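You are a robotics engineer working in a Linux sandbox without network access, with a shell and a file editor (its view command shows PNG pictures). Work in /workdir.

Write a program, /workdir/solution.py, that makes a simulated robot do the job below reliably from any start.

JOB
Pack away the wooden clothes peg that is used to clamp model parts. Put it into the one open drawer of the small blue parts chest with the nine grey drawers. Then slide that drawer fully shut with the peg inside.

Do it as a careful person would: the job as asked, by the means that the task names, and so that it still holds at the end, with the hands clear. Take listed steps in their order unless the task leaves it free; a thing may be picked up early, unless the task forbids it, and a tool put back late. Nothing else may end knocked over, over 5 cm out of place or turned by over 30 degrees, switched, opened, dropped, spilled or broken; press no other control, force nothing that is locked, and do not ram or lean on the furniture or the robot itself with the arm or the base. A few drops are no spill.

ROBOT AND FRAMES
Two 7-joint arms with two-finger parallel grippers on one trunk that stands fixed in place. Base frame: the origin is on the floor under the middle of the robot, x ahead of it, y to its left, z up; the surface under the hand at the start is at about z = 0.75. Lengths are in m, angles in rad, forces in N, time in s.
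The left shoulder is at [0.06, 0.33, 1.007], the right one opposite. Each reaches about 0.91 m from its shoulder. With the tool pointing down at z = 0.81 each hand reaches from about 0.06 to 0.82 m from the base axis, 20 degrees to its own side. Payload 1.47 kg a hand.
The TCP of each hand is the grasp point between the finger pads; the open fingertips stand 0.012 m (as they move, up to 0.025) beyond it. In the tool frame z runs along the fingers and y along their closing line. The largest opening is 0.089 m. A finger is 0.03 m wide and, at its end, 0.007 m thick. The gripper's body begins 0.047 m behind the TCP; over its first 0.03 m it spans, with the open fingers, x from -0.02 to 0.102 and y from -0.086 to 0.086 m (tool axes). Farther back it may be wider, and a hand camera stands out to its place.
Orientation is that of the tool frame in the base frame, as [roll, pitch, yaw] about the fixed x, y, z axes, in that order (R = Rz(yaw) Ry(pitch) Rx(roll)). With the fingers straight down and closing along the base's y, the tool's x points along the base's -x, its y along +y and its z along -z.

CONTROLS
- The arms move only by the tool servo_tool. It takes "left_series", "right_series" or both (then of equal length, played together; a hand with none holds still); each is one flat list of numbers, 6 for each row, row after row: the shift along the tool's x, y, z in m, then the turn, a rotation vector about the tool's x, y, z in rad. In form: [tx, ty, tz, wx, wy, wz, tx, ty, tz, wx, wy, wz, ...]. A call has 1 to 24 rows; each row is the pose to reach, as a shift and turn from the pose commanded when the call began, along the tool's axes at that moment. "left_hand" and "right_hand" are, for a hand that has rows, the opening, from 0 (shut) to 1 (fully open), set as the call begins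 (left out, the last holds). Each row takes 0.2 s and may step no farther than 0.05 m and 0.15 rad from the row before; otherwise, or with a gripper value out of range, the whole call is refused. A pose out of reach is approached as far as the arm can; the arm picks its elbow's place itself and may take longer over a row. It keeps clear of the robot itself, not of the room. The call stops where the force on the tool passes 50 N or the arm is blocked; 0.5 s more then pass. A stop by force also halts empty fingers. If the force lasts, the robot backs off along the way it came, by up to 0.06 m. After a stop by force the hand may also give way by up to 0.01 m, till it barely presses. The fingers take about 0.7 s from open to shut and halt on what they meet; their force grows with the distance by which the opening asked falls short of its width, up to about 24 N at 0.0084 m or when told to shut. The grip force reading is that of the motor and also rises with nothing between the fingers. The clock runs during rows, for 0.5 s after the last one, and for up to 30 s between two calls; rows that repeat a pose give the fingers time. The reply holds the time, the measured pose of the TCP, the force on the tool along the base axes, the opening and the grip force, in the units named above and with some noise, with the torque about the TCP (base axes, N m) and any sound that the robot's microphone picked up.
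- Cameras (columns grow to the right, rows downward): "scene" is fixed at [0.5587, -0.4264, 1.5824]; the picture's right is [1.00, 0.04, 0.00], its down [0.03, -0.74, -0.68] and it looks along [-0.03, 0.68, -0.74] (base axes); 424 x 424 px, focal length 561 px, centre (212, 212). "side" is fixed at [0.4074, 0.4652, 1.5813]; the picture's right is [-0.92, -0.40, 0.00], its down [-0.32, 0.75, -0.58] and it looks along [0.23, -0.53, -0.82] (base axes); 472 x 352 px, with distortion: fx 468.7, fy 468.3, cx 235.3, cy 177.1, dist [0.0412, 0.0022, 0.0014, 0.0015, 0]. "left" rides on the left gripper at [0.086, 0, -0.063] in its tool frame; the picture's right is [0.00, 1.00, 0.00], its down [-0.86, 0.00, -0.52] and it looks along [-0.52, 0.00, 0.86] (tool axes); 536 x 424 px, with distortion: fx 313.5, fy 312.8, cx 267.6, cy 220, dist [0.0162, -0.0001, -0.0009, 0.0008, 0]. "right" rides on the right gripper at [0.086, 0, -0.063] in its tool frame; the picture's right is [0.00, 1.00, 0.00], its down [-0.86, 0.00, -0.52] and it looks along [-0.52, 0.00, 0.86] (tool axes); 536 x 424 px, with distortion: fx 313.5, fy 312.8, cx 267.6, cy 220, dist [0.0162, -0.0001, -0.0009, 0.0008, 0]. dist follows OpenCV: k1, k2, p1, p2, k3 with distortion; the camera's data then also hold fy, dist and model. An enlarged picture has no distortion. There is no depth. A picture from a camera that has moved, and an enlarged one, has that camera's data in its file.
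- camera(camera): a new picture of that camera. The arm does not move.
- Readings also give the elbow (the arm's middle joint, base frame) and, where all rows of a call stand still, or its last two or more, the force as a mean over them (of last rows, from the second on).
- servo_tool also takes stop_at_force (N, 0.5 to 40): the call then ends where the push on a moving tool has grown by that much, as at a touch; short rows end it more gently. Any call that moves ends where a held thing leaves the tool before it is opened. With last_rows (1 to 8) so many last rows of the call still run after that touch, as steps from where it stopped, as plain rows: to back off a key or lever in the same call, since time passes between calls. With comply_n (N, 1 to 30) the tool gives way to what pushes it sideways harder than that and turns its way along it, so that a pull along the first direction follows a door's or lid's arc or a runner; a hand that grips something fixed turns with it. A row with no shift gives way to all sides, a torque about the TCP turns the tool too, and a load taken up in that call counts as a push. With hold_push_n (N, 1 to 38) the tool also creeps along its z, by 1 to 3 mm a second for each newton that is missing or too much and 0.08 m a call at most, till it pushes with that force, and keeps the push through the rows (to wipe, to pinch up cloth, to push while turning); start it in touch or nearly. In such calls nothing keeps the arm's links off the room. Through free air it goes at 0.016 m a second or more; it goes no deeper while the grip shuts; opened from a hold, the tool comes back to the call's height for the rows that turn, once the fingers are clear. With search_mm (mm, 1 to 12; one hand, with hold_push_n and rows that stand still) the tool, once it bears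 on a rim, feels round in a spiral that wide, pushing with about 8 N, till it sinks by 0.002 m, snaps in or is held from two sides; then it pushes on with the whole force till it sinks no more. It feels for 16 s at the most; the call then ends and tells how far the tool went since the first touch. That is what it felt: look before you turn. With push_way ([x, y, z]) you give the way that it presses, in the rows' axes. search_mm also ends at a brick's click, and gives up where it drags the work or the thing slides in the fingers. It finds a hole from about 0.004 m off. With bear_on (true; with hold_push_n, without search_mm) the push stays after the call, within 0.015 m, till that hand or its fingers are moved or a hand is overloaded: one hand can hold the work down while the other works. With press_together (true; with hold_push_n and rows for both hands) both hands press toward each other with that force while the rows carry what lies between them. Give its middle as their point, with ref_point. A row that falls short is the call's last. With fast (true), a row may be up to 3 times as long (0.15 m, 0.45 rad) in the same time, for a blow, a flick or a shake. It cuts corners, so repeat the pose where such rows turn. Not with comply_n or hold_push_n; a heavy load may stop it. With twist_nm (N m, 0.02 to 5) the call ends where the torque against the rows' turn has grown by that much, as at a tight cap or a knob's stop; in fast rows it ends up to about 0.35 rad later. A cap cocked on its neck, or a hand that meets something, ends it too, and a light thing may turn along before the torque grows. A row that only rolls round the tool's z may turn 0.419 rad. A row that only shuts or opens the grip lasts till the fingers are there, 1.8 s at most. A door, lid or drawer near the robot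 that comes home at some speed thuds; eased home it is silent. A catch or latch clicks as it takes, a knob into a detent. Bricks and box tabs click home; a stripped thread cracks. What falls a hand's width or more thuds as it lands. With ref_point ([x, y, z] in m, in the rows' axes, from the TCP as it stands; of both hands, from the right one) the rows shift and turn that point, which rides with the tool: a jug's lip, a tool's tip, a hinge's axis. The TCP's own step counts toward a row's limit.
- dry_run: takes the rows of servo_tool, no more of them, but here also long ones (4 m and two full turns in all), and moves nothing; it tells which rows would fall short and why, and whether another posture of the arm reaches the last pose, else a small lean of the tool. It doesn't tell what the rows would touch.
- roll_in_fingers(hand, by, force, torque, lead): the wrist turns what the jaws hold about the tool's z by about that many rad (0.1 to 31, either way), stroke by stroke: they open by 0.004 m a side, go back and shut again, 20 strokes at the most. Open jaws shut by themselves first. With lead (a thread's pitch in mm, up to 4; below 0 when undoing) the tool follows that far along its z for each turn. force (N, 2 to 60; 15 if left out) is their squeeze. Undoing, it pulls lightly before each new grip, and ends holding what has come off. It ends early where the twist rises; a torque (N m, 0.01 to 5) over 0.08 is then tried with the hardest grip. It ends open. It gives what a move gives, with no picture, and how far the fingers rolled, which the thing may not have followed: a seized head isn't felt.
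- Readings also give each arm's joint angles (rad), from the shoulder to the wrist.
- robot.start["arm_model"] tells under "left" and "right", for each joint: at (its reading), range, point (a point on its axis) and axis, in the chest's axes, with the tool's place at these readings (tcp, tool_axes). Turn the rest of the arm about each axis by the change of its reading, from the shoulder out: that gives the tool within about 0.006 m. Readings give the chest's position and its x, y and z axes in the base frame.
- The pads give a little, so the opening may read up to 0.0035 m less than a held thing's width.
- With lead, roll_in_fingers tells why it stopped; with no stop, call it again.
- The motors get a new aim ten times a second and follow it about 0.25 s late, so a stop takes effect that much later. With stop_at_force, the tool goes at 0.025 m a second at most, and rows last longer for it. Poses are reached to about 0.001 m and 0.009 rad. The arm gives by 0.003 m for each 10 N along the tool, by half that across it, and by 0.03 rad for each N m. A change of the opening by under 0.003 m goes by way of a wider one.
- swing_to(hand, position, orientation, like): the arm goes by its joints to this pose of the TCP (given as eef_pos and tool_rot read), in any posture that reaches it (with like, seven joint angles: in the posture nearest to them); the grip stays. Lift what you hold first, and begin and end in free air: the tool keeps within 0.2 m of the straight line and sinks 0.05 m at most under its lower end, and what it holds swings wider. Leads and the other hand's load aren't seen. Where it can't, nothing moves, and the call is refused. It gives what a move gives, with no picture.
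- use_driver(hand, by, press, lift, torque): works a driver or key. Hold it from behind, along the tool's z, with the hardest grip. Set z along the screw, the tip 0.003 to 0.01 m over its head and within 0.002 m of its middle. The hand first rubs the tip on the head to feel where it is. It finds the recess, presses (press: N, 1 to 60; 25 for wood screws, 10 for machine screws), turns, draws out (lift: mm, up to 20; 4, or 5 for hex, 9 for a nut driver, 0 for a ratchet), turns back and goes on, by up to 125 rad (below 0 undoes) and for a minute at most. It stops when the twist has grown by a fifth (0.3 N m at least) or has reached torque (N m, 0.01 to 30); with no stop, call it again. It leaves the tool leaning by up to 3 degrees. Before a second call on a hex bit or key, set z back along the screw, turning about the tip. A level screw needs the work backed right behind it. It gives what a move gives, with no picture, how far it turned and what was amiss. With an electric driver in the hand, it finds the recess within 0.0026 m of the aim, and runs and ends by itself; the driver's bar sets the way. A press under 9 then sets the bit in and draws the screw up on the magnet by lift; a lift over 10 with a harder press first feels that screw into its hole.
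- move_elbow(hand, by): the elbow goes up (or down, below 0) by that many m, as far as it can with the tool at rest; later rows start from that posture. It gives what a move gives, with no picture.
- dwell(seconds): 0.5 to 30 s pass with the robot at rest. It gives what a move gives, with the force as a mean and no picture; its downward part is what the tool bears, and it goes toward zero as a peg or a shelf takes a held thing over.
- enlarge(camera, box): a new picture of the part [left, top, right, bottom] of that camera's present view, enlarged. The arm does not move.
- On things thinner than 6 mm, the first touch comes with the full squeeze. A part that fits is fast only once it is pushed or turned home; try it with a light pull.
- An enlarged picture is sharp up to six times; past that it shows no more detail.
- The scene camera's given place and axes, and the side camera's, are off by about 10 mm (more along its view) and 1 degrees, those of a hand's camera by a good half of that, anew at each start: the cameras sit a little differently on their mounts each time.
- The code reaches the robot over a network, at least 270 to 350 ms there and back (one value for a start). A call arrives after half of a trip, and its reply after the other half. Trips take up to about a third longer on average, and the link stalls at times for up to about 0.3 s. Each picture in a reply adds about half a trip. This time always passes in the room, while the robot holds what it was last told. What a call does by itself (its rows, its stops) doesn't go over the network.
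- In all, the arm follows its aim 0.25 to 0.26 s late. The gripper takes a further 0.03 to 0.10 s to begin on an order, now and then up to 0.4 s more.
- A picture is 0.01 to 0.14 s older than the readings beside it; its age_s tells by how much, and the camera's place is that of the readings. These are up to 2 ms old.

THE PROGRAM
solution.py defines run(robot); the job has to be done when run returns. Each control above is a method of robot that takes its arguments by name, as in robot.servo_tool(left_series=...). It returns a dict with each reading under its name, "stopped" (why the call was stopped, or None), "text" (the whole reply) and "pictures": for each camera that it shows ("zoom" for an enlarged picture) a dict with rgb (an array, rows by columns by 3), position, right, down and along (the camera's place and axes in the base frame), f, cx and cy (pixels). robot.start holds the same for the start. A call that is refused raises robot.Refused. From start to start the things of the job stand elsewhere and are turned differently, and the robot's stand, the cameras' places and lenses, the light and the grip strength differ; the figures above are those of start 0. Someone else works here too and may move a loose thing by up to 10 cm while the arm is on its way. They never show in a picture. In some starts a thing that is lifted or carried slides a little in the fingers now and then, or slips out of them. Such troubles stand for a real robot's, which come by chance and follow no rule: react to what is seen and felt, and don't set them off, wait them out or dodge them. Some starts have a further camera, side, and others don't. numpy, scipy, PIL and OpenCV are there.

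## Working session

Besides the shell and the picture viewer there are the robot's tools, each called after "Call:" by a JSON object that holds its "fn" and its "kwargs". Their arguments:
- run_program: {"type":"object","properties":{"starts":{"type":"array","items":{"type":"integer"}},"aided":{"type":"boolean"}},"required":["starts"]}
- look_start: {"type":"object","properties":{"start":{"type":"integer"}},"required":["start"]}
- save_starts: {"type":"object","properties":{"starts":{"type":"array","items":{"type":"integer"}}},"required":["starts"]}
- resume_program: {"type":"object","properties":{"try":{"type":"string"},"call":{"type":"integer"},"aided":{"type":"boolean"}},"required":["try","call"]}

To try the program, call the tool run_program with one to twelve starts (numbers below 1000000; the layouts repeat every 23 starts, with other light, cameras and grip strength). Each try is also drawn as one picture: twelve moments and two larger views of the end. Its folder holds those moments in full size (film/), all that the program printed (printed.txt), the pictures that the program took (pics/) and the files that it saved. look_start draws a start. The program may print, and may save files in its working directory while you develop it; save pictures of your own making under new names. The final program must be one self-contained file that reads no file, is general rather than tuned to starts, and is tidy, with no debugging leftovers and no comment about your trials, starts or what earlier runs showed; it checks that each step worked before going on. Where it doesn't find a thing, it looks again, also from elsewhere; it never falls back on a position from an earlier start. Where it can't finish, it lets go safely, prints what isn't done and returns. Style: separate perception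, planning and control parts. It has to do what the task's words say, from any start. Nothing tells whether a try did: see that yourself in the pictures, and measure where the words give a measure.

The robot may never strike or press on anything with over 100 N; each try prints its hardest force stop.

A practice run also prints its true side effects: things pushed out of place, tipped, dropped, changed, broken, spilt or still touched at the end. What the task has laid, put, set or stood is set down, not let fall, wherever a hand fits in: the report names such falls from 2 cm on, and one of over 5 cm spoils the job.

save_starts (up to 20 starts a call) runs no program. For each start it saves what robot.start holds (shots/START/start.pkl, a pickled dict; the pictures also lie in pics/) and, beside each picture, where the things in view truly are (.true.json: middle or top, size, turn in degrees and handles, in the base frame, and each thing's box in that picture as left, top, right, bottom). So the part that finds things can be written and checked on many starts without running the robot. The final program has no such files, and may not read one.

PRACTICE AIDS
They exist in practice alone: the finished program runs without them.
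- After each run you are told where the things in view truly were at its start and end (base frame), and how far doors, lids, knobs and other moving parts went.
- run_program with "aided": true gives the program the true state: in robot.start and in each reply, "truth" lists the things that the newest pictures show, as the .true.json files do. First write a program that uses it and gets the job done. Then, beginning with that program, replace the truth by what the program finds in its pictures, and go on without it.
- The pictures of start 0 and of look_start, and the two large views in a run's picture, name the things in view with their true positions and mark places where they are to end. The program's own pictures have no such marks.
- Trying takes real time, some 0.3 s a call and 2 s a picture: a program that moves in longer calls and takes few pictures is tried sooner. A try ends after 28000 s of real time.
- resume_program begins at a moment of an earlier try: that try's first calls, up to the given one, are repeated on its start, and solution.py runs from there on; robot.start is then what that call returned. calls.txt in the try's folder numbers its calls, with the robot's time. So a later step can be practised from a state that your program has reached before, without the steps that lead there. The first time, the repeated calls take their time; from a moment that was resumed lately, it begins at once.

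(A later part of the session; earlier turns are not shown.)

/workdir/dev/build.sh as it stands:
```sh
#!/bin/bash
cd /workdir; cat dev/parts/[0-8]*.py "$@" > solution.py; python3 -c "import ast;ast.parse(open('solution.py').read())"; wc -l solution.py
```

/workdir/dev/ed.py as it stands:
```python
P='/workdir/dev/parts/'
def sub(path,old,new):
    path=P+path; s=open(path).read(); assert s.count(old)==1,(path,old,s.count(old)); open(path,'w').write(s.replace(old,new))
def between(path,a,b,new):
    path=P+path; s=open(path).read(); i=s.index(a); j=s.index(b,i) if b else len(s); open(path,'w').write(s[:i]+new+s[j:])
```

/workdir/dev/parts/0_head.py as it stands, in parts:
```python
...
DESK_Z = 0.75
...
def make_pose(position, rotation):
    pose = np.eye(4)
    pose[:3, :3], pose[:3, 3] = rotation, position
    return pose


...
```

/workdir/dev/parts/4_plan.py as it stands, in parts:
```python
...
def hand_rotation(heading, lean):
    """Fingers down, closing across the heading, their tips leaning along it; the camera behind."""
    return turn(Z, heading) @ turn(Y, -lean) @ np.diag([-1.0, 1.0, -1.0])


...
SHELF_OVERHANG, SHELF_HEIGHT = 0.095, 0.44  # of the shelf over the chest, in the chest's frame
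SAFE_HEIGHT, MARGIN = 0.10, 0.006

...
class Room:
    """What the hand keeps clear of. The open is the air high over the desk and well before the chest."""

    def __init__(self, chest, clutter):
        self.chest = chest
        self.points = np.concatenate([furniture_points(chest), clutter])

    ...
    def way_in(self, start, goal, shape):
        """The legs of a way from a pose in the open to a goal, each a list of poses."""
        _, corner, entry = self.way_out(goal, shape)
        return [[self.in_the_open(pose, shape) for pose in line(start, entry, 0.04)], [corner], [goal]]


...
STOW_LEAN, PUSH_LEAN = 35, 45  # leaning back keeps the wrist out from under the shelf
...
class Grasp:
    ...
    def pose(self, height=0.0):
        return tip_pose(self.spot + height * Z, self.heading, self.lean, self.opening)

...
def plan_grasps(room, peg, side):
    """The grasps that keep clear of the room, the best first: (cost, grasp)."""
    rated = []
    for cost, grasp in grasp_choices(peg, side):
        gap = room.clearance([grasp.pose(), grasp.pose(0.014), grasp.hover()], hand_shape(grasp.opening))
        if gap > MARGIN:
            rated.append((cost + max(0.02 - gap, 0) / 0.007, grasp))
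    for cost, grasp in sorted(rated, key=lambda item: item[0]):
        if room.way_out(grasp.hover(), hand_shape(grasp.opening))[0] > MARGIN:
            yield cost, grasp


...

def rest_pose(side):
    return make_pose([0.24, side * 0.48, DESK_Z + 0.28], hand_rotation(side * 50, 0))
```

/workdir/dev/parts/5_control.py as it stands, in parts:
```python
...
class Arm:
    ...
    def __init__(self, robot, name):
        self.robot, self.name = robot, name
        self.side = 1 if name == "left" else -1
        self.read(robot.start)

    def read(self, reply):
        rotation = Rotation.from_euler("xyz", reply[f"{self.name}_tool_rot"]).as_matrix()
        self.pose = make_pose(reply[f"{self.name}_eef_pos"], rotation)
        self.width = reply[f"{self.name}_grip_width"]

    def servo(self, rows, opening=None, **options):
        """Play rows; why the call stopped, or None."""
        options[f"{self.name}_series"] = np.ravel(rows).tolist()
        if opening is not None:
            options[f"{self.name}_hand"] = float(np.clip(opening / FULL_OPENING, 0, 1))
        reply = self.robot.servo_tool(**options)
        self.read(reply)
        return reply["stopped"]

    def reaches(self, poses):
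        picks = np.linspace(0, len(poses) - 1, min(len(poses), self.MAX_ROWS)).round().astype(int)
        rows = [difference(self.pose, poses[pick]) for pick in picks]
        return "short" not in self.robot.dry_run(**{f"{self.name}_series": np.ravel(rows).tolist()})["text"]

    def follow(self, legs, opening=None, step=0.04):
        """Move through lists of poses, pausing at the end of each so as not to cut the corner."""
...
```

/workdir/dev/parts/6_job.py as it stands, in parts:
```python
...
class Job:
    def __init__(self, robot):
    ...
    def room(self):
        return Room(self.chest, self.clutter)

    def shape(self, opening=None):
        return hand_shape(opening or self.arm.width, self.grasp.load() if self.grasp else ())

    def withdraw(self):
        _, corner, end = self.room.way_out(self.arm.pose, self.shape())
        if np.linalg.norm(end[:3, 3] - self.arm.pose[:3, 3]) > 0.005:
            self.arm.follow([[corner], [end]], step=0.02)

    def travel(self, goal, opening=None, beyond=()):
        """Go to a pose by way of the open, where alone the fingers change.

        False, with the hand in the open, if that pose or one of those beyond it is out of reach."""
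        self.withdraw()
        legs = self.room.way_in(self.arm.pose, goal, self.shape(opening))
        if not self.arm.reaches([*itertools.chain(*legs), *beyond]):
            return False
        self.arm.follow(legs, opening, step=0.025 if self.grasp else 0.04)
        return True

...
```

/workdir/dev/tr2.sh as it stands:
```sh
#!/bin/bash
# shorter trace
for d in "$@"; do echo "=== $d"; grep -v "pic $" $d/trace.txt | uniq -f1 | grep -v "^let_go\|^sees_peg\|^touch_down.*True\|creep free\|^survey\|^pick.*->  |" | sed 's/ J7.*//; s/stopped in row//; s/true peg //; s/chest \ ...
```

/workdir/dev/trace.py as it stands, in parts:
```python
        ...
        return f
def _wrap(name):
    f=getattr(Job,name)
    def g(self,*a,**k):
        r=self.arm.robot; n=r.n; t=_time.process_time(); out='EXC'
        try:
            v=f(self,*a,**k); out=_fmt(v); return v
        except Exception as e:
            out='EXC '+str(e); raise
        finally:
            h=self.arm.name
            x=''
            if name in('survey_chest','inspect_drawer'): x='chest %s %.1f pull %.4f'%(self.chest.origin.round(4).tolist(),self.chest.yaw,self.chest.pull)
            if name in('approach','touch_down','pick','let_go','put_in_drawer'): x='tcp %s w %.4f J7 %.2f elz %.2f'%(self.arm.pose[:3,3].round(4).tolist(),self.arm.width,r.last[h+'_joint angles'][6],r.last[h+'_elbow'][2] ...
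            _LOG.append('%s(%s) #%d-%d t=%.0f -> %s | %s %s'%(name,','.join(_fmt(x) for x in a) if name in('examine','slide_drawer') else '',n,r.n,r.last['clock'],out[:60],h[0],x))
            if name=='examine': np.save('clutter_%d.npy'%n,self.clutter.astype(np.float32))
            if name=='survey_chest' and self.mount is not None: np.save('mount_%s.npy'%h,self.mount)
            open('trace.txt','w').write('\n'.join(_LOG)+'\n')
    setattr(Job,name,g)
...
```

```bash
cd /workdir/dev; python3 - <<'E'
from ed import *
sub('4_plan.py','''def rest_pose(side):''','''def swing_pose(side):
    """High over the middle of the desk, where the wrist has room to swing."""
    return make_pose([0.45, side * 0.2, DESK_Z + 0.25], hand_rotation(side * 10, STOW_LEAN))


def rest_pose(side):''')
sub('5_control.py','''        self.read(robot.start)

''','''        self.read(robot.start)
        self.home_joints = self.joints

''')
sub('5_control.py','''        self.width = reply[f"{self.name}_grip_width"]
''','''        self.width = reply[f"{self.name}_grip_width"]
        self.joints = list(reply[f"{self.name}_joint angles"])

    @property
    def wrist_turned_over(self):
        """Whether the wrist bends the other way than at home, which shortens the reach."""
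        return self.joints[5] * self.home_joints[5] < 0

    def swing_to_home_posture(self):
        """Bring the joints as near to home as they come with the hand in this pose."""
        orientation = Rotation.from_matrix(self.pose[:3, :3]).as_euler("xyz")
        with contextlib.suppress(self.robot.Refused):
            self.read(self.robot.swing_to(hand=self.name, position=self.pose[:3, 3].tolist(),
                                          orientation=orientation.tolist(), like=self.home_joints))
''')
sub('6_job.py','''        self.withdraw()
        legs = self.room.way_in(self.arm.pose, goal, self.shape(opening))
''','''        self.withdraw()
        if self.arm.wrist_turned_over:
            self.arm.follow(self.room.way_in(self.arm.pose, swing_pose(self.arm.side), self.shape()), step=0.025)
            self.arm.swing_to_home_posture()
        legs = self.room.way_in(self.arm.pose, goal, self.shape(opening))
''')
E
cd ..; tail -22 runs/019_start16/trace.txt | cut -c1-150; sed -n '72,83p' runs/019_start16/calls.txt; grep -h "truly, at the end" -o runs/*/printed.txt | head -2
for d in runs/0{11,12,17,19}_start*; do python3 - $d <<'E'
import sys,re
t=open(sys.argv[1]+'/trace.txt').read().splitlines()
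p=[l for l in t if 'pic true' in l][-3:]
print(sys.argv[1],[re.search(r'\[.*?\] \S+',l).group(0) for l in p[-2:]], [l.strip() for l in t[-12:] if 'heard' in l])
E
done
```

```text
     #45 pic true peg [0.522, -0.146, 0.757] -90.0 tilt 4
     #48 pic true peg [0.522, -0.146, 0.757] -90.0 tilt 4
examine(Peg([0.4704, -0.1057],0)) #39-48 t=80 -> Peg([0.5266, -0.1467],93) | r 
approach() #48-50 t=90 -> Grasp(h-87 l35 o0.034 s0.012 off0.000) | r tcp [0.527, -0.13, 0.8144] w 0.0336 J7 -0.73 elz 1.23
     #51 pic true peg [0.522, -0.146, 0.757] -90.0 tilt 4
     #54 creep STOP to [0.5258, -0.1466, 0.7788]
touch_down() #51-54 t=98 -> True | r tcp [0.5258, -0.1466, 0.7788] w 0.0336 J7 -0.71 elz 1.22
pick() #50-57 t=103 ->  | r tcp [0.5257, -0.1301, 0.8137] w 0.0121 J7 -0.73 elz 1.22
     #60 pic true peg [0.626, 0.011, 0.92] 0.0 tilt 3 in tool [0.0137, -0.0002, 0.0174]
     #62 creep free to [0.755, 0.0119, 0.8994]
     #63 creep STOP to [0.7557, 0.0116, 0.892]
put_in_drawer() #57-65 t=125 ->  | r tcp [0.7566, 0.0126, 0.9513] w 0.0217 J7 -2.26 elz 1.18
let_go() #65-66 t=127 ->  | r tcp [0.6372, 0.0129, 0.9505] w 0.0217 J7 -2.00 elz 1.25
     #69 pic true peg [0.755, 0.012, 0.868] 0.0 tilt 0
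inspect_drawer() #66-69 t=130 ->  | r chest [0.8, 0.0948, 0.7506] -0.4 pull 0.0885
     #72 pic true peg [0.755, 0.012, 0.868] 0.0 tilt 0
sees_peg_in_drawer() #66-72 t=133 -> True | r 
     #77 creep free to [0.7603, 0.0122, 0.8874]
     #78 creep STOP to [0.7717, 0.0116, 0.8869]
     #83 pic true peg [0.872, 0.001, 0.868] -1.0 tilt 0
inspect_drawer() #79-83 t=157 ->  | r chest [0.8004, 0.0947, 0.7507] -0.1 pull -0.0005
slide_drawer(0.0) #72-83 t=157 ->  | r 
72 133.8 s camera
73 134.4 s dry_run
74 136.7 s servo_tool
75 138.2 s servo_tool
76 139.5 s servo_tool
77 144.8 s servo_tool
78 150.6 s servo_tool
79 153.1 s servo_tool
80 154.8 s servo_tool
81 155.2 s dry_run
82 157.3 s servo_tool
83 157.7 s camera
runs/011_start10 ['[0.243, 0.079, 0.755] -119.0', '[0.243, 0.079, 0.755] -119.0'] []
runs/011_start17 ['[0.758, -0.038, 0.868] 0.0', '[0.848, -0.039, 0.868] 0.0'] []
runs/011_start4 ['[0.757, 0.013, 0.868] 0.0', '[0.848, 0.013, 0.868] 0.0'] ['#64 heard: thud']
runs/011_start9 ['[0.807, 0.013, 0.868] -1.0', '[0.896, 0.013, 0.868] -1.0'] []
runs/012_start1 ['[0.756, 0.013, 0.868] 0.0', '[0.846, 0.013, 0.868] 0.0'] []
runs/012_start10 ['[0.754, -0.037, 0.868] 180.0', '[0.844, -0.037, 0.868] 180.0'] []
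runs/012_start12 ['[0.757, 0.063, 0.868] 180.0', '[0.847, 0.062, 0.868] -180.0'] ['#65 heard: thud']
runs/012_start15 ['[0.591, 0.012, 0.755] 170.0', '[0.591, 0.012, 0.755] 170.0'] []
runs/012_start19 ['[0.759, 0.013, 0.868] -180.0', '[0.849, 0.013, 0.868] -180.0'] ['#50 heard: thud']
runs/012_start2 ['[0.808, -0.039, 0.868] 0.0', '[0.899, -0.039, 0.868] 0.0'] []
runs/012_start21 ['[0.756, -0.038, 0.868] 180.0', '[0.846, -0.038, 0.868] 180.0'] []
runs/012_start3 ['[0.758, 0.063, 0.868] 0.0', '[0.848, 0.063, 0.868] 0.0'] []
runs/012_start5 ['[0.758, 0.064, 0.868] 179.0', '[0.848, 0.064, 0.868] 179.0'] ['#64 heard: thud']
runs/012_start6 ['[0.758, 0.013, 0.868] 0.0', '[0.848, 0.013, 0.868] 0.0'] []
runs/017_start1 ['[0.763, 0.012, 0.868] -176.0', '[0.854, 0.012, 0.868] -176.0'] []
runs/017_start15 ['[0.758, 0.014, 0.868] 0.0', '[0.848, 0.014, 0.868] 0.0'] ['#141 heard: thud']
runs/017_start19 ['[0.754, 0.017, 0.869] -41.0', '[0.844, 0.017, 0.869] -41.0'] []
runs/017_start2 ['[0.808, -0.039, 0.868] 0.0', '[0.897, -0.039, 0.868] 0.0'] ['#79 heard: thud']
runs/017_start21 ['[0.755, -0.037, 0.869] 0.0', '[0.845, -0.037, 0.869] 0.0'] []
runs/017_start3 ['[0.753, 0.065, 0.868] 0.0', '[0.842, 0.065, 0.868] 0.0'] ['#66 heard: thud']
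runs/019_start11 ['[0.756, 0.013, 0.868] 0.0', '[0.846, 0.013, 0.868] 0.0'] []
runs/019_start13 ['[0.756, 0.015, 0.868] -180.0', '[0.846, 0.015, 0.868] -180.0'] []
runs/019_start14 ['[0.394, -0.072, 0.755] 38.0', '[0.394, -0.072, 0.755] 38.0'] []
runs/019_start16 ['[0.755, 0.012, 0.868] 0.0', '[0.872, 0.001, 0.868] -1.0'] []
runs/019_start20 ['[0.754, 0.013, 0.868] 0.0', '[0.844, 0.013, 0.868] 0.0'] []
runs/019_start7 ['[0.803, 0.011, 0.868] 179.0', '[0.893, 0.011, 0.868] 179.0'] []
runs/019_start8 ['[0.533, 0.065, 0.755] -170.0', '[0.533, 0.065, 0.755] -170.0'] []
```

```bash
cd /workdir; cat > solution.py <<'E'
def run(robot):
    pass
E
```

```text
(no output)
```

Call:
{"fn": "resume_program", "kwargs": {"try": "019_start16", "call": 77, "aided": true}}

```text
start 16: the program ran to its end; ended at 140 s after 0 calls; force stops 0; side effects: chest drawer is still touched; picture: runs/022_start16/film.png
truly, at the start (base frame, m): clothes peg middle [0.439, -0.094, 0.755], turned -55.0 degrees; spares drawer middle [0.771, 0.013, 0.873], slid to 0.09 (shut 0.0, open 0.09); spray can middle [0.766, 0.209, 1.299], turned -102.0 degrees; masking tape middle [0.786, -0.233, 1.222], turned -94.0 degrees; masking tape middle [0.786, -0.233, 1.247], turned -94.0 degrees
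truly, at the end (base frame, m): clothes peg middle [0.86, 0.0, 0.868], turned -1.0 degrees; spares drawer middle [0.85, 0.013, 0.873], slid to 0.011 (shut 0.0, open 0.09); spare caps drawer middle [0.861, 0.013, 0.821], slid to 0.0 (shut 0.0, open 0.09); mixing ball tin middle [0.832, 0.095, 0.819], turned -90.0 degrees; planks drawer middle [0.861, 0.095, 0.873], slid to 0.0 (shut 0.0, open 0.09); bottle cap middle [0.813, -0.097, 0.814], turned -74.0 degrees; mixing balls drawer middle [0.861, 0.095, 0.821], slid to 0.0 (shut 0.0, open 0.09); small parts chest middle [0.866, 0.095, 0.83], turned -90.0 degrees; square bases drawer middle [0.861, 0.013, 0.769], slid to 0.0 (shut 0.0, open 0.09); bottle cap middle [0.873, -0.096, 0.854], turned -82.0 degrees; sun yellow paint bottle middle [0.813, -0.097, 0.79], turned -74.0 degrees; bone white paint bottle middle [0.873, -0.096, 0.83], turned -82.0 degrees; square base middle [0.88, 0.012, 0.761], turned -90.0 degrees; large bases drawer middle [0.861, 0.095, 0.769], slid to 0.0 (shut 0.0, open 0.09); bottle cap middle [0.813, -0.144, 0.814], turned -71.0 degrees; large round base middle [0.88, 0.095, 0.761], turned -86.0 degrees
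truly, parts that move: spares drawer slides from 0 (shut) to 90 (open) mm: 90 at the start, 11 to 90 on the way, 11 at the end; planks drawer slides from 0 (shut) to 90 (open) mm: 0 at the start, 0 to 0 on the way, 0 at the end; shields drawer slides from 0 (shut) to 90 (open) mm: 0 at the start, 0 to 0 on the way, 0 at the end; spare caps drawer slides from 0 (shut) to 90 (open) mm: 0 at the start, 0 to 0 on the way, 0 at the end; mixing balls drawer slides from 0 (shut) to 90 (open) mm: 0 at the start, 0 to 0 on the way, 0 at the end; cork rocks drawer slides from 0 (shut) to 90 (open) mm: 0 at the start, 0 to 0 on the way, 0 at the end; large bases drawer slides from 0 (shut) to 90 (open) mm: 0 at the start, 0 to 0 on the way, 0 at the end; square bases drawer slides from 0 (shut) to 90 (open) mm: 0 at the start, 0 to 0 on the way, 0 at the end
```

Call:
{"fn": "resume_program", "kwargs": {"try": "019_start16", "call": 76, "aided": true}}

```text
start 16: the program ran to its end; ended at 135 s after 0 calls; force stops 0; side effects: none; picture: runs/023_start16/film.png
truly, at the start (base frame, m): clothes peg middle [0.439, -0.094, 0.755], turned -55.0 degrees; spares drawer middle [0.771, 0.013, 0.873], slid to 0.09 (shut 0.0, open 0.09); spray can middle [0.766, 0.209, 1.299], turned -102.0 degrees; masking tape middle [0.786, -0.233, 1.222], turned -94.0 degrees; masking tape middle [0.786, -0.233, 1.247], turned -94.0 degrees
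truly, at the end (base frame, m): clothes peg middle [0.781, 0.0, 0.868], turned -1.0 degrees; spares drawer middle [0.771, 0.013, 0.873], slid to 0.0896 (shut 0.0, open 0.09); mixing ball tin middle [0.832, 0.095, 0.819], turned -90.0 degrees; bottle cap middle [0.813, -0.097, 0.814], turned -74.0 degrees; spare caps drawer middle [0.861, 0.013, 0.821], slid to 0.0 (shut 0.0, open 0.09); planks drawer middle [0.861, 0.095, 0.873], slid to 0.0 (shut 0.0, open 0.09); sun yellow paint bottle middle [0.813, -0.097, 0.79], turned -74.0 degrees; mixing balls drawer middle [0.861, 0.095, 0.821], slid to 0.0 (shut 0.0, open 0.09); square bases drawer middle [0.861, 0.013, 0.769], slid to 0.0 (shut 0.0, open 0.09); bottle cap middle [0.813, -0.144, 0.814], turned -71.0 degrees; small parts chest middle [0.866, 0.095, 0.83], turned -90.0 degrees; bottle cap middle [0.873, -0.096, 0.854], turned -82.0 degrees; model tower middle [0.655, -0.195, 0.788], turned -90.0 degrees; large bases drawer middle [0.861, 0.095, 0.769], slid to 0.0 (shut 0.0, open 0.09); deep blue paint bottle middle [0.813, -0.144, 0.79], turned -71.0 degrees; bone white paint bottle middle [0.873, -0.096, 0.83], turned -82.0 degrees
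truly, parts that move: spares drawer slides from 0 (shut) to 90 (open) mm: 90 at the start, 89.6 to 90 on the way, 89.6 at the end; planks drawer slides from 0 (shut) to 90 (open) mm: 0 at the start, 0 to 0 on the way, 0 at the end; shields drawer slides from 0 (shut) to 90 (open) mm: 0 at the start, 0 to 0 on the way, 0 at the end; spare caps drawer slides from 0 (shut) to 90 (open) mm: 0 at the start, 0 to 0 on the way, 0 at the end; mixing balls drawer slides from 0 (shut) to 90 (open) mm: 0 at the start, 0 to 0 on the way, 0 at the end; cork rocks drawer slides from 0 (shut) to 90 (open) mm: 0 at the start, 0 to 0 on the way, 0 at the end; large bases drawer slides from 0 (shut) to 90 (open) mm: 0 at the start, 0 to 0 on the way, 0 at the end; square bases drawer slides from 0 (shut) to 90 (open) mm: 0 at the start, 0 to 0 on the way, 0 at the end
```

```bash
cd /workdir; sed -i "s/^def _wrap(name):/_sw=Arm.swing_to_home_posture\ndef _sw2(self):\n    j=self.joints; _sw(self); _LOG.append('SWING %s -> %s'%(j,self.joints))\nArm.swing_to_home_posture=_sw2\ndef _wrap(name):/" dev/trace.py; dev/build.sh dev/trace.py dev/inw.py dev/hard.py; cat dev/sabotage.py
```

```text
1355 solution.py

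# practice only: let the peg go on its way over the drawer's front
_put=Job.put_in_drawer
def _drop(self):
    if _DROPS:
        inw=_DROPS.pop(0)
        self.carry_to_drawer(); self.maybe_in_drawer=True
        self.arm.settle(stow_pose(self.chest,OVER_RIM,inw)); self.arm.set_opening(0.03); self.arm.move(shifted(self.arm.pose,0.03*Z)); self.arm.set_opening(0)
        raise Setback('practice drop at %s'%inw)
    return _put(self)
Job.put_in_drawer=_drop
_run2=run
def run(robot):
    global _DROPS
    y=robot.start['left_eef_pos'][1]
    rng=np.random.default_rng(int(abs(y)*1e4)+SEED)
    _DROPS=[round(float(rng.uniform(*r)),3) for r in RANGES]
    _run2(robot)
```

Call:
{"fn": "run_program", "kwargs": {"starts": [8,31], "aided": true}}

```text
start 8: the program ran to its end; ended at 171 s after 114 calls; force stops 0; side effects: none; picture: runs/024_start8/film.png
truly, at the start (base frame, m): clothes peg middle [0.479, 0.08, 0.755], turned -93.0 degrees; spares drawer middle [0.771, 0.013, 0.873], slid to 0.09 (shut 0.0, open 0.09); model altar middle [0.565, -0.21, 0.766], turned -118.0 degrees; spray can middle [0.766, 0.209, 1.299], turned -102.0 degrees
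truly, at the end (base frame, m): clothes peg middle [0.748, 0.114, 0.755], turned -100.0 degrees; spares drawer middle [0.841, 0.013, 0.873], slid to 0.0196 (shut 0.0, open 0.09); shields drawer middle [0.861, 0.177, 0.873], slid to 0.0 (shut 0.0, open 0.09); planks drawer middle [0.861, 0.095, 0.873], slid to 0.0 (shut 0.0, open 0.09); cork rocks drawer middle [0.861, 0.177, 0.821], slid to 0.0 (shut 0.0, open 0.09); mixing balls drawer middle [0.861, 0.095, 0.821], slid to 0.0 (shut 0.0, open 0.09); palette lid middle [0.35, -0.65, 0.756], turned -90.0 degrees; small parts chest middle [0.866, 0.095, 0.83], turned -90.0 degrees; cork rock middle [0.88, 0.18, 0.82], turned -92.0 degrees; spare caps drawer middle [0.861, 0.013, 0.821], slid to 0.0 (shut 0.0, open 0.09); small bases drawer middle [0.861, 0.177, 0.769], slid to 0.0 (shut 0.0, open 0.09); mixing ball tin lid middle [0.887, 0.095, 0.814], turned -82.0 degrees; large bases drawer middle [0.861, 0.095, 0.769], slid to 0.0 (shut 0.0, open 0.09); spray can middle [0.766, 0.209, 1.299], turned -102.0 degrees; large round base middle [0.88, 0.095, 0.761], turned -86.0 degrees; square bases drawer middle [0.861, 0.013, 0.769], slid to 0.0 (shut 0.0, open 0.09)
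truly, parts that move: spares drawer slides from 0 (shut) to 90 (open) mm: 90 at the start, 19.6 to 90 on the way, 19.6 at the end; planks drawer slides from 0 (shut) to 90 (open) mm: 0 at the start, 0 to 0 on the way, 0 at the end; shields drawer slides from 0 (shut) to 90 (open) mm: 0 at the start, 0 to 0 on the way, 0 at the end; mixing balls drawer slides from 0 (shut) to 90 (open) mm: 0 at the start, 0 to 0 on the way, 0 at the end; cork rocks drawer slides from 0 (shut) to 90 (open) mm: 0 at the start, 0 to 0 on the way, 0 at the end; spare caps drawer slides from 0 (shut) to 90 (open) mm: 0 at the start, 0 to 0 on the way, 0 at the end; large bases drawer slides from 0 (shut) to 90 (open) mm: 0 at the start, 0 to 0 on the way, 0 at the end; small bases drawer slides from 0 (shut) to 90 (open) mm: 0 at the start, 0 to 0 on the way, 0 at the end
Not done: the peg isn't in the drawer and the drawer isn't shut, as no grasp of the peg is free and in reach.

start 31: the program ran to its end; ended at 230 s after 122 calls; force stops 0; side effects: none; picture: runs/024_start31/film.png
truly, at the start (base frame, m): clothes peg middle [0.479, 0.08, 0.755], turned -93.0 degrees; spares drawer middle [0.771, 0.013, 0.873], slid to 0.09 (shut 0.0, open 0.09); spray can middle [0.766, 0.209, 1.299], turned -102.0 degrees; kitchen roll middle [0.787, -0.064, 1.325], turned -77.0 degrees
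truly, at the end (base frame, m): clothes peg middle [0.848, 0.011, 0.868], turned 180.0 degrees; spares drawer middle [0.861, 0.013, 0.873], slid to -0.0 (shut 0.0, open 0.09); kitchen roll middle [0.786, 0.068, 1.325], turned -80.0 degrees; spray can middle [0.766, 0.209, 1.299], turned -102.0 degrees; planks drawer middle [0.861, 0.095, 0.873], slid to 0.0 (shut 0.0, open 0.09); kitchen roll middle [0.787, -0.064, 1.325], turned -77.0 degrees; spare bottle cap middle [0.83, 0.017, 0.825], turned -108.0 degrees; mixing ball tin middle [0.832, 0.095, 0.819], turned -90.0 degrees; shields drawer middle [0.861, 0.177, 0.873], slid to 0.0 (shut 0.0, open 0.09); palette lid middle [0.35, -0.65, 0.756], turned -90.0 degrees; cork rock middle [0.83, 0.174, 0.819], turned -102.0 degrees; spare caps drawer middle [0.861, 0.013, 0.821], slid to 0.0 (shut 0.0, open 0.09); mixing balls drawer middle [0.861, 0.095, 0.821], slid to 0.0 (shut 0.0, open 0.09); bottle cap middle [0.813, -0.097, 0.814], turned -74.0 degrees; small parts chest middle [0.866, 0.095, 0.83], turned -90.0 degrees; bottle cap middle [0.873, -0.096, 0.854], turned -82.0 degrees
truly, parts that move: spares drawer slides from 0 (shut) to 90 (open) mm: 90 at the start, -0 to 90 on the way, -0 at the end; planks drawer slides from 0 (shut) to 90 (open) mm: 0 at the start, 0 to 0 on the way, 0 at the end; shields drawer slides from 0 (shut) to 90 (open) mm: 0 at the start, 0 to 0 on the way, 0 at the end; mixing balls drawer slides from 0 (shut) to 90 (open) mm: 0 at the start, 0 to 0 on the way, 0 at the end; cork rocks drawer slides from 0 (shut) to 90 (open) mm: 0 at the start, 0 to 0 on the way, 0 at the end; spare caps drawer slides from 0 (shut) to 90 (open) mm: 0 at the start, 0 to 0 on the way, 0 at the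 end; square bases drawer slides from 0 (shut) to 90 (open) mm: 0 at the start, 0 to 0 on the way, 0 at the end; large bases drawer slides from 0 (shut) to 90 (open) mm: 0 at the start, 0 to 0 on the way, 0 at the end
Done: the peg lies in the drawer and the drawer is shut.
```

```bash
cd /workdir; for s in 8 31; do dev/tr2.sh runs/024_start$s | sed -n '1p;/SETUP DONE/,$p' | grep -v "pic \[\|creep STOP"; done; grep -n SWING runs/024_*/trace.txt
```

```text
=== runs/024_start8
SETUP DONE
SWING [2.117, 0.609, -2.021, 2.14, -2.618, -0.724, 0.065] -> [0.831, -0.574, -0.363, 2.615, -0.88, 0.73, -1.918]
examine(Peg([0.7013, 0.1546],0)) #40-51 t=88 -> Peg([0.7486, 0.1133],80) | l 
examine(Peg([0.7486, 0.1133],80)) #51-60 t=98 -> Peg([0.7488, 0.1139],80) | l 
inspect_drawer() #65-69 t=119 ->  | l 0.8013, 0.095, 0.7489] 0.0 pull 0.0190
slide_drawer(0.02) #60-69 t=119 ->  | l 
examine(Peg([0.7488, 0.1139],80)) #69-78 t=127 -> Peg([0.7491, 0.114],80) | l 
examine(Peg([0.7491, 0.114],80)) #78-87 t=138 -> Peg([0.7493, 0.1137],80) | l 
examine(Peg([0.7493, 0.1137],80)) #87-96 t=149 -> Peg([0.7492, 0.1138],80) | l 
examine(Peg([0.7492, 0.1138],80)) #96-105 t=159 -> Peg([0.7494, 0.1138],80) | l 
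examine(Peg([0.7494, 0.1138],80)) #105-114 t=171 -> Peg([0.7492, 0.1137],80) | l 
=== runs/024_start31
SETUP DONE
examine(Peg([0.6204, -0.0372],0)) #55-64 t=118 -> Peg([0.6683, -0.0761],49) | r 
SWING [1.08, -0.634, -0.548, 2.592, -1.011, 0.867, -1.819] -> [1.054, -0.625, -0.527, 2.594, -0.995, 0.853, -1.829]
examine(Peg([0.6683, -0.0761],49)) #79-88 t=157 -> Peg([0.6676, -0.0754],49) | l 
approach() #88-90 t=167 -> Grasp(h34 l35 o0.034 s0.012 off0.000) | l tcp [0.654, -0.0847, 0.8152] w 0.0334
put_in_drawer() #97-105 t=200 ->  | l tcp [0.7555, 0.0132, 0.9507] w 0.0221
inspect_drawer() #106-109 t=204 ->  | l 0.8007, 0.0942, 0.7491] 0.0 pull 0.0895
inspect_drawer() #118-122 t=230 ->  | l 0.8013, 0.0943, 0.7489] 0.3 pull 0.0005
slide_drawer(0.0) #112-122 t=230 ->  | l 
runs/024_start31/trace.txt:4:SWING [1.223, -0.689, -0.653, 2.576, -1.077, 0.955, -1.78] -> [0.702, -0.552, -0.241, 2.615, -0.782, 0.705, -1.981]
runs/024_start31/trace.txt:10:SWING [2.847, 0.721, -2.423, 2.662, 0.255, 0.538, -2.735] -> [0.763, -0.564, -0.293, 2.611, -0.819, 0.726, -1.957]
runs/024_start31/trace.txt:33:SWING [1.08, -0.634, -0.548, 2.592, -1.011, 0.867, -1.819] -> [1.054, -0.625, -0.527, 2.594, -0.995, 0.853, -1.829]
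runs/024_start8/trace.txt:4:SWING [1.326, -0.735, -0.726, 2.562, -1.143, 1.021, -1.749] -> [1.279, -0.709, -0.695, 2.564, -1.115, 0.99, -1.766]
runs/024_start8/trace.txt:20:SWING [2.117, 0.609, -2.021, 2.14, -2.618, -0.724, 0.065] -> [0.831, -0.574, -0.363, 2.615, -0.88, 0.73, -1.918]
```

```bash
cd /workdir/dev; python3 - <<'E'
from ed import *
sub('5_control.py','''        """Whether the wrist bends the other way than at home, which shortens the reach."""
        return self.joints[5] * self.home_joints[5] < 0
''','''        """Whether the forearm has rolled over and the wrist bends backward, which shortens the reach."""
        return abs(self.joints[4]) > np.pi / 2 and self.joints[5] < 0
''')
sub('4_plan.py','''    def __init__(self, chest, clutter):
        self.chest = chest
''','''    def __init__(self, chest, clutter, margin=MARGIN):
        self.chest, self.margin = chest, margin
''')
sub('4_plan.py','if gap > MARGIN:','if gap > room.margin:')
sub('4_plan.py','[0] > MARGIN:','[0] > room.margin:')
sub('4_plan.py','SAFE_HEIGHT, MARGIN = 0.10, 0.006','SAFE_HEIGHT, MARGIN, LEAST_MARGIN = 0.10, 0.006, 0.002')
sub('6_job.py','''        return Room(self.chest, self.clutter)
''','''        """The room as it is known. The margin shrinks each time that no grasp is free."""
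        return Room(self.chest, self.clutter, max(MARGIN - 0.001 * self.dead_ends, LEAST_MARGIN))
''')
E
cd ..; dev/build.sh dev/trace.py dev/inw.py dev/hard.py; cat dev/mkhard.py
```

```text
1356 solution.py
from cover import *
import sys
# start -> target in the chest's frame
TARGETS=eval(sys.argv[1]); out={}
for s,(x,y,yaw) in TARGETS.items():
    d,T=start(s); ch=true_chest(T); q=Peg(place(ch.pose,[x,y,0.005]),yaw); cl=place(ch.pose,P); best=None
    for pull in (0.09,0.0):
        room=Room(replace(ch,pull=pull),cl)
        for side in (1,-1):
            for c,g in plan_grasps(room,q,side):
                if g.span>0.02 or abs(yawerr(g.heading,yaw))<1:
                    if best is None or c<best[0]: best=(c,side,pull,g)
                    break
        if best: break
    exp=[next(plan_grasps(Room(ch,cl),q,side),(np.inf,None)) for side in (1,-1)]; e=min(exp,key=lambda a:a[0])[1]
    f=lambda g: g and 'h%.0f l%.0f o%.3f s%.3f off%.3f'%(g.heading,g.lean,g.opening,g.span,g.offset)
    print(s,(x,y,yaw),'place:',best and (best[1:3],f(best[3])),'expect:',f(e),file=sys.stderr)
    if best:
        g=best[3]; out[tuple(np.round(d['left_eef_pos'],3).tolist())]=(best[1],best[2],relative(ch.pose,g.spot).round(4).tolist(),float(g.heading),g.lean,float(g.opening),g.span,g.offset)
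print('HARD=',out); print('CLUT=',P[P[:,1]>-0.36][::2].round(3).tolist())
```

Call:
{"fn": "run_program", "kwargs": {"starts": [8,8], "aided": true}}

```text
start 8: the program ran to its end; ended at 286 s after 172 calls; force stops 0; side effects: none; picture: runs/025_start8/film.png
truly, at the start (base frame, m): clothes peg middle [0.479, 0.08, 0.755], turned -93.0 degrees; spares drawer middle [0.771, 0.013, 0.873], slid to 0.09 (shut 0.0, open 0.09); model altar middle [0.565, -0.21, 0.766], turned -118.0 degrees; spray can middle [0.766, 0.209, 1.299], turned -102.0 degrees
truly, at the end (base frame, m): clothes peg middle [0.848, 0.013, 0.868], turned -179.0 degrees; spares drawer middle [0.861, 0.012, 0.873], slid to -0.0 (shut 0.0, open 0.09); kitchen roll middle [0.786, 0.068, 1.325], turned -80.0 degrees; spray can middle [0.766, 0.209, 1.299], turned -102.0 degrees; planks drawer middle [0.86, 0.094, 0.873], slid to 0.0 (shut 0.0, open 0.09); kitchen roll middle [0.787, -0.064, 1.325], turned -77.0 degrees; mixing ball tin middle [0.832, 0.094, 0.819], turned -90.0 degrees; shields drawer middle [0.86, 0.176, 0.873], slid to 0.0 (shut 0.0, open 0.09); palette lid middle [0.35, -0.65, 0.756], turned -90.0 degrees; spare caps drawer middle [0.861, 0.012, 0.821], slid to 0.0 (shut 0.0, open 0.09); mixing balls drawer middle [0.86, 0.094, 0.821], slid to 0.0 (shut 0.0, open 0.09); cork rock middle [0.829, 0.173, 0.819], turned -102.0 degrees; bottle cap middle [0.813, -0.096, 0.814], turned -74.0 degrees; small parts chest middle [0.866, 0.094, 0.83], turned -90.0 degrees; bottle cap middle [0.873, -0.096, 0.854], turned -82.0 degrees; cork rocks drawer middle [0.86, 0.176, 0.821], slid to 0.0 (shut 0.0, open 0.09)
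truly, parts that move: spares drawer slides from 0 (shut) to 90 (open) mm: 90 at the start, -0 to 90 on the way, -0 at the end; planks drawer slides from 0 (shut) to 90 (open) mm: 0 at the start, 0 to 0 on the way, 0 at the end; shields drawer slides from 0 (shut) to 90 (open) mm: 0 at the start, 0 to 0 on the way, 0 at the end; mixing balls drawer slides from 0 (shut) to 90 (open) mm: 0 at the start, 0 to 0 on the way, 0 at the end; cork rocks drawer slides from 0 (shut) to 90 (open) mm: 0 at the start, 0 to 0 on the way, 0 at the end; spare caps drawer slides from 0 (shut) to 90 (open) mm: 0 at the start, 0 to 0 on the way, 0 at the end; large bases drawer slides from 0 (shut) to 90 (open) mm: 0 at the start, 0 to 0 on the way, 0 at the end; small bases drawer slides from 0 (shut) to 90 (open) mm: 0 at the start, 0 to 0 on the way, 0 at the end
setup: the peg no longer shows where it was
Done: the peg lies in the drawer and the drawer is shut.
```

```bash
cd /workdir; dev/tr2.sh runs/025_start8 | grep -v "pic \[\|creep STOP\|dry:"; grep -c dry: runs/025_start8/trace.txt
```

```text
=== runs/025_start8
examine(Peg([0.4711, 0.0802],87)) #13-22 t=33 -> Peg([0.4792, 0.0798],87) | l 
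pick() #24-25 t=39 -> EXC the peg no longer shows where it was | l tcp [0.4678, 0.0799, 0.8005] w 0.0887
examine(Peg([0.4792, 0.0798],87)) #26-35 t=48 -> Peg([0.4011, 0.0908],103) | l 
SETUP DONE
examine(Peg([0.7013, 0.1549],0)) #51-60 t=92 -> Peg([0.75, 0.1137],80) | l 
examine(Peg([0.75, 0.1137],80)) #60-69 t=102 -> Peg([0.7497, 0.1138],80) | l 
inspect_drawer() #75-79 t=122 ->  | l 0.8013, 0.095, 0.7493] -0.0 pull 0.0190
slide_drawer(0.02) #69-79 t=122 ->  | l 
examine(Peg([0.7497, 0.1138],80)) #79-88 t=129 -> Peg([0.75, 0.1138],80) | l 
approach() #88-90 t=137 -> Grasp(h-10 l42 o0.089 s0.072 off0.000) | l tcp [0.7367, 0.1164, 0.8021] w 0.0887
put_on_desk() #96-103 t=162 ->  | l 
examine(Peg([0.5313, 0.0652],10)) #104-113 t=171 -> Peg([0.525, 0.0625],100) | l 
inspect_drawer() #122-126 t=200 ->  | l 0.8012, 0.0938, 0.7491] 0.4 pull 0.0905
slide_drawer(0.089) #113-126 t=200 ->  | l 
examine(Peg([0.525, 0.0625],100)) #126-135 t=208 -> Peg([0.5252, 0.0623],99) | l 
approach() #135-137 t=220 -> Grasp(h99 l35 o0.034 s0.012 off0.000) | l tcp [0.5287, 0.0454, 0.818] w 0.0337
put_in_drawer() #145-154 t=256 ->  | l tcp [0.7577, 0.0114, 0.9502] w 0.0224
inspect_drawer() #155-158 t=261 ->  | l 0.8008, 0.0939, 0.7492] 0.2 pull 0.0900
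inspect_drawer() #168-172 t=285 ->  | l 0.8007, 0.0938, 0.7496] 0.3 pull 0.0000
slide_drawer(0.0) #161-172 t=285 ->  | l 
0
```

```bash
cd /workdir; for d in runs/01[5678]_start*; do echo "$d: $(grep -h 'practice drop\|leaned' $d/printed.txt | tr '\n' ' ')"; done; tail -30 runs/017_start1/solution.py | grep -n "SEED\|RANGES"
```

```text
runs/015_start1: 
runs/016_start1: 
runs/017_start1: Trying again: practice drop at -0.083. Trying again: practice drop at -0.021. 
runs/017_start15: Trying again: practice drop at -0.065. 
runs/017_start19: Trying again: practice drop at -0.052. Trying again: practice drop at -0.028. 
runs/017_start2: Trying again: practice drop at -0.05. Trying again: the peg leaned on the drawer's front. 
runs/017_start21: Trying again: practice drop at -0.053. 
runs/017_start3: Trying again: practice drop at -0.049. Trying again: the peg leaned on the drawer's front. 
runs/018_start19: 
12:SEED=0; RANGES=[(-0.085,-0.046),(-0.044,-0.02)]
28:    rng=np.random.default_rng(int(abs(y)*1e4)+SEED)
29:    _DROPS=[round(float(rng.uniform(*r)),3) for r in RANGES]
```

```bash
cd /workdir; cp dev/inw.py dev/inw_hard.py; echo 'SEED=1; RANGES=[(-0.051,-0.046)]' > dev/inw.py; dev/build.sh dev/trace.py dev/inw.py dev/sabotage.py
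```

```text
1350 solution.py
```

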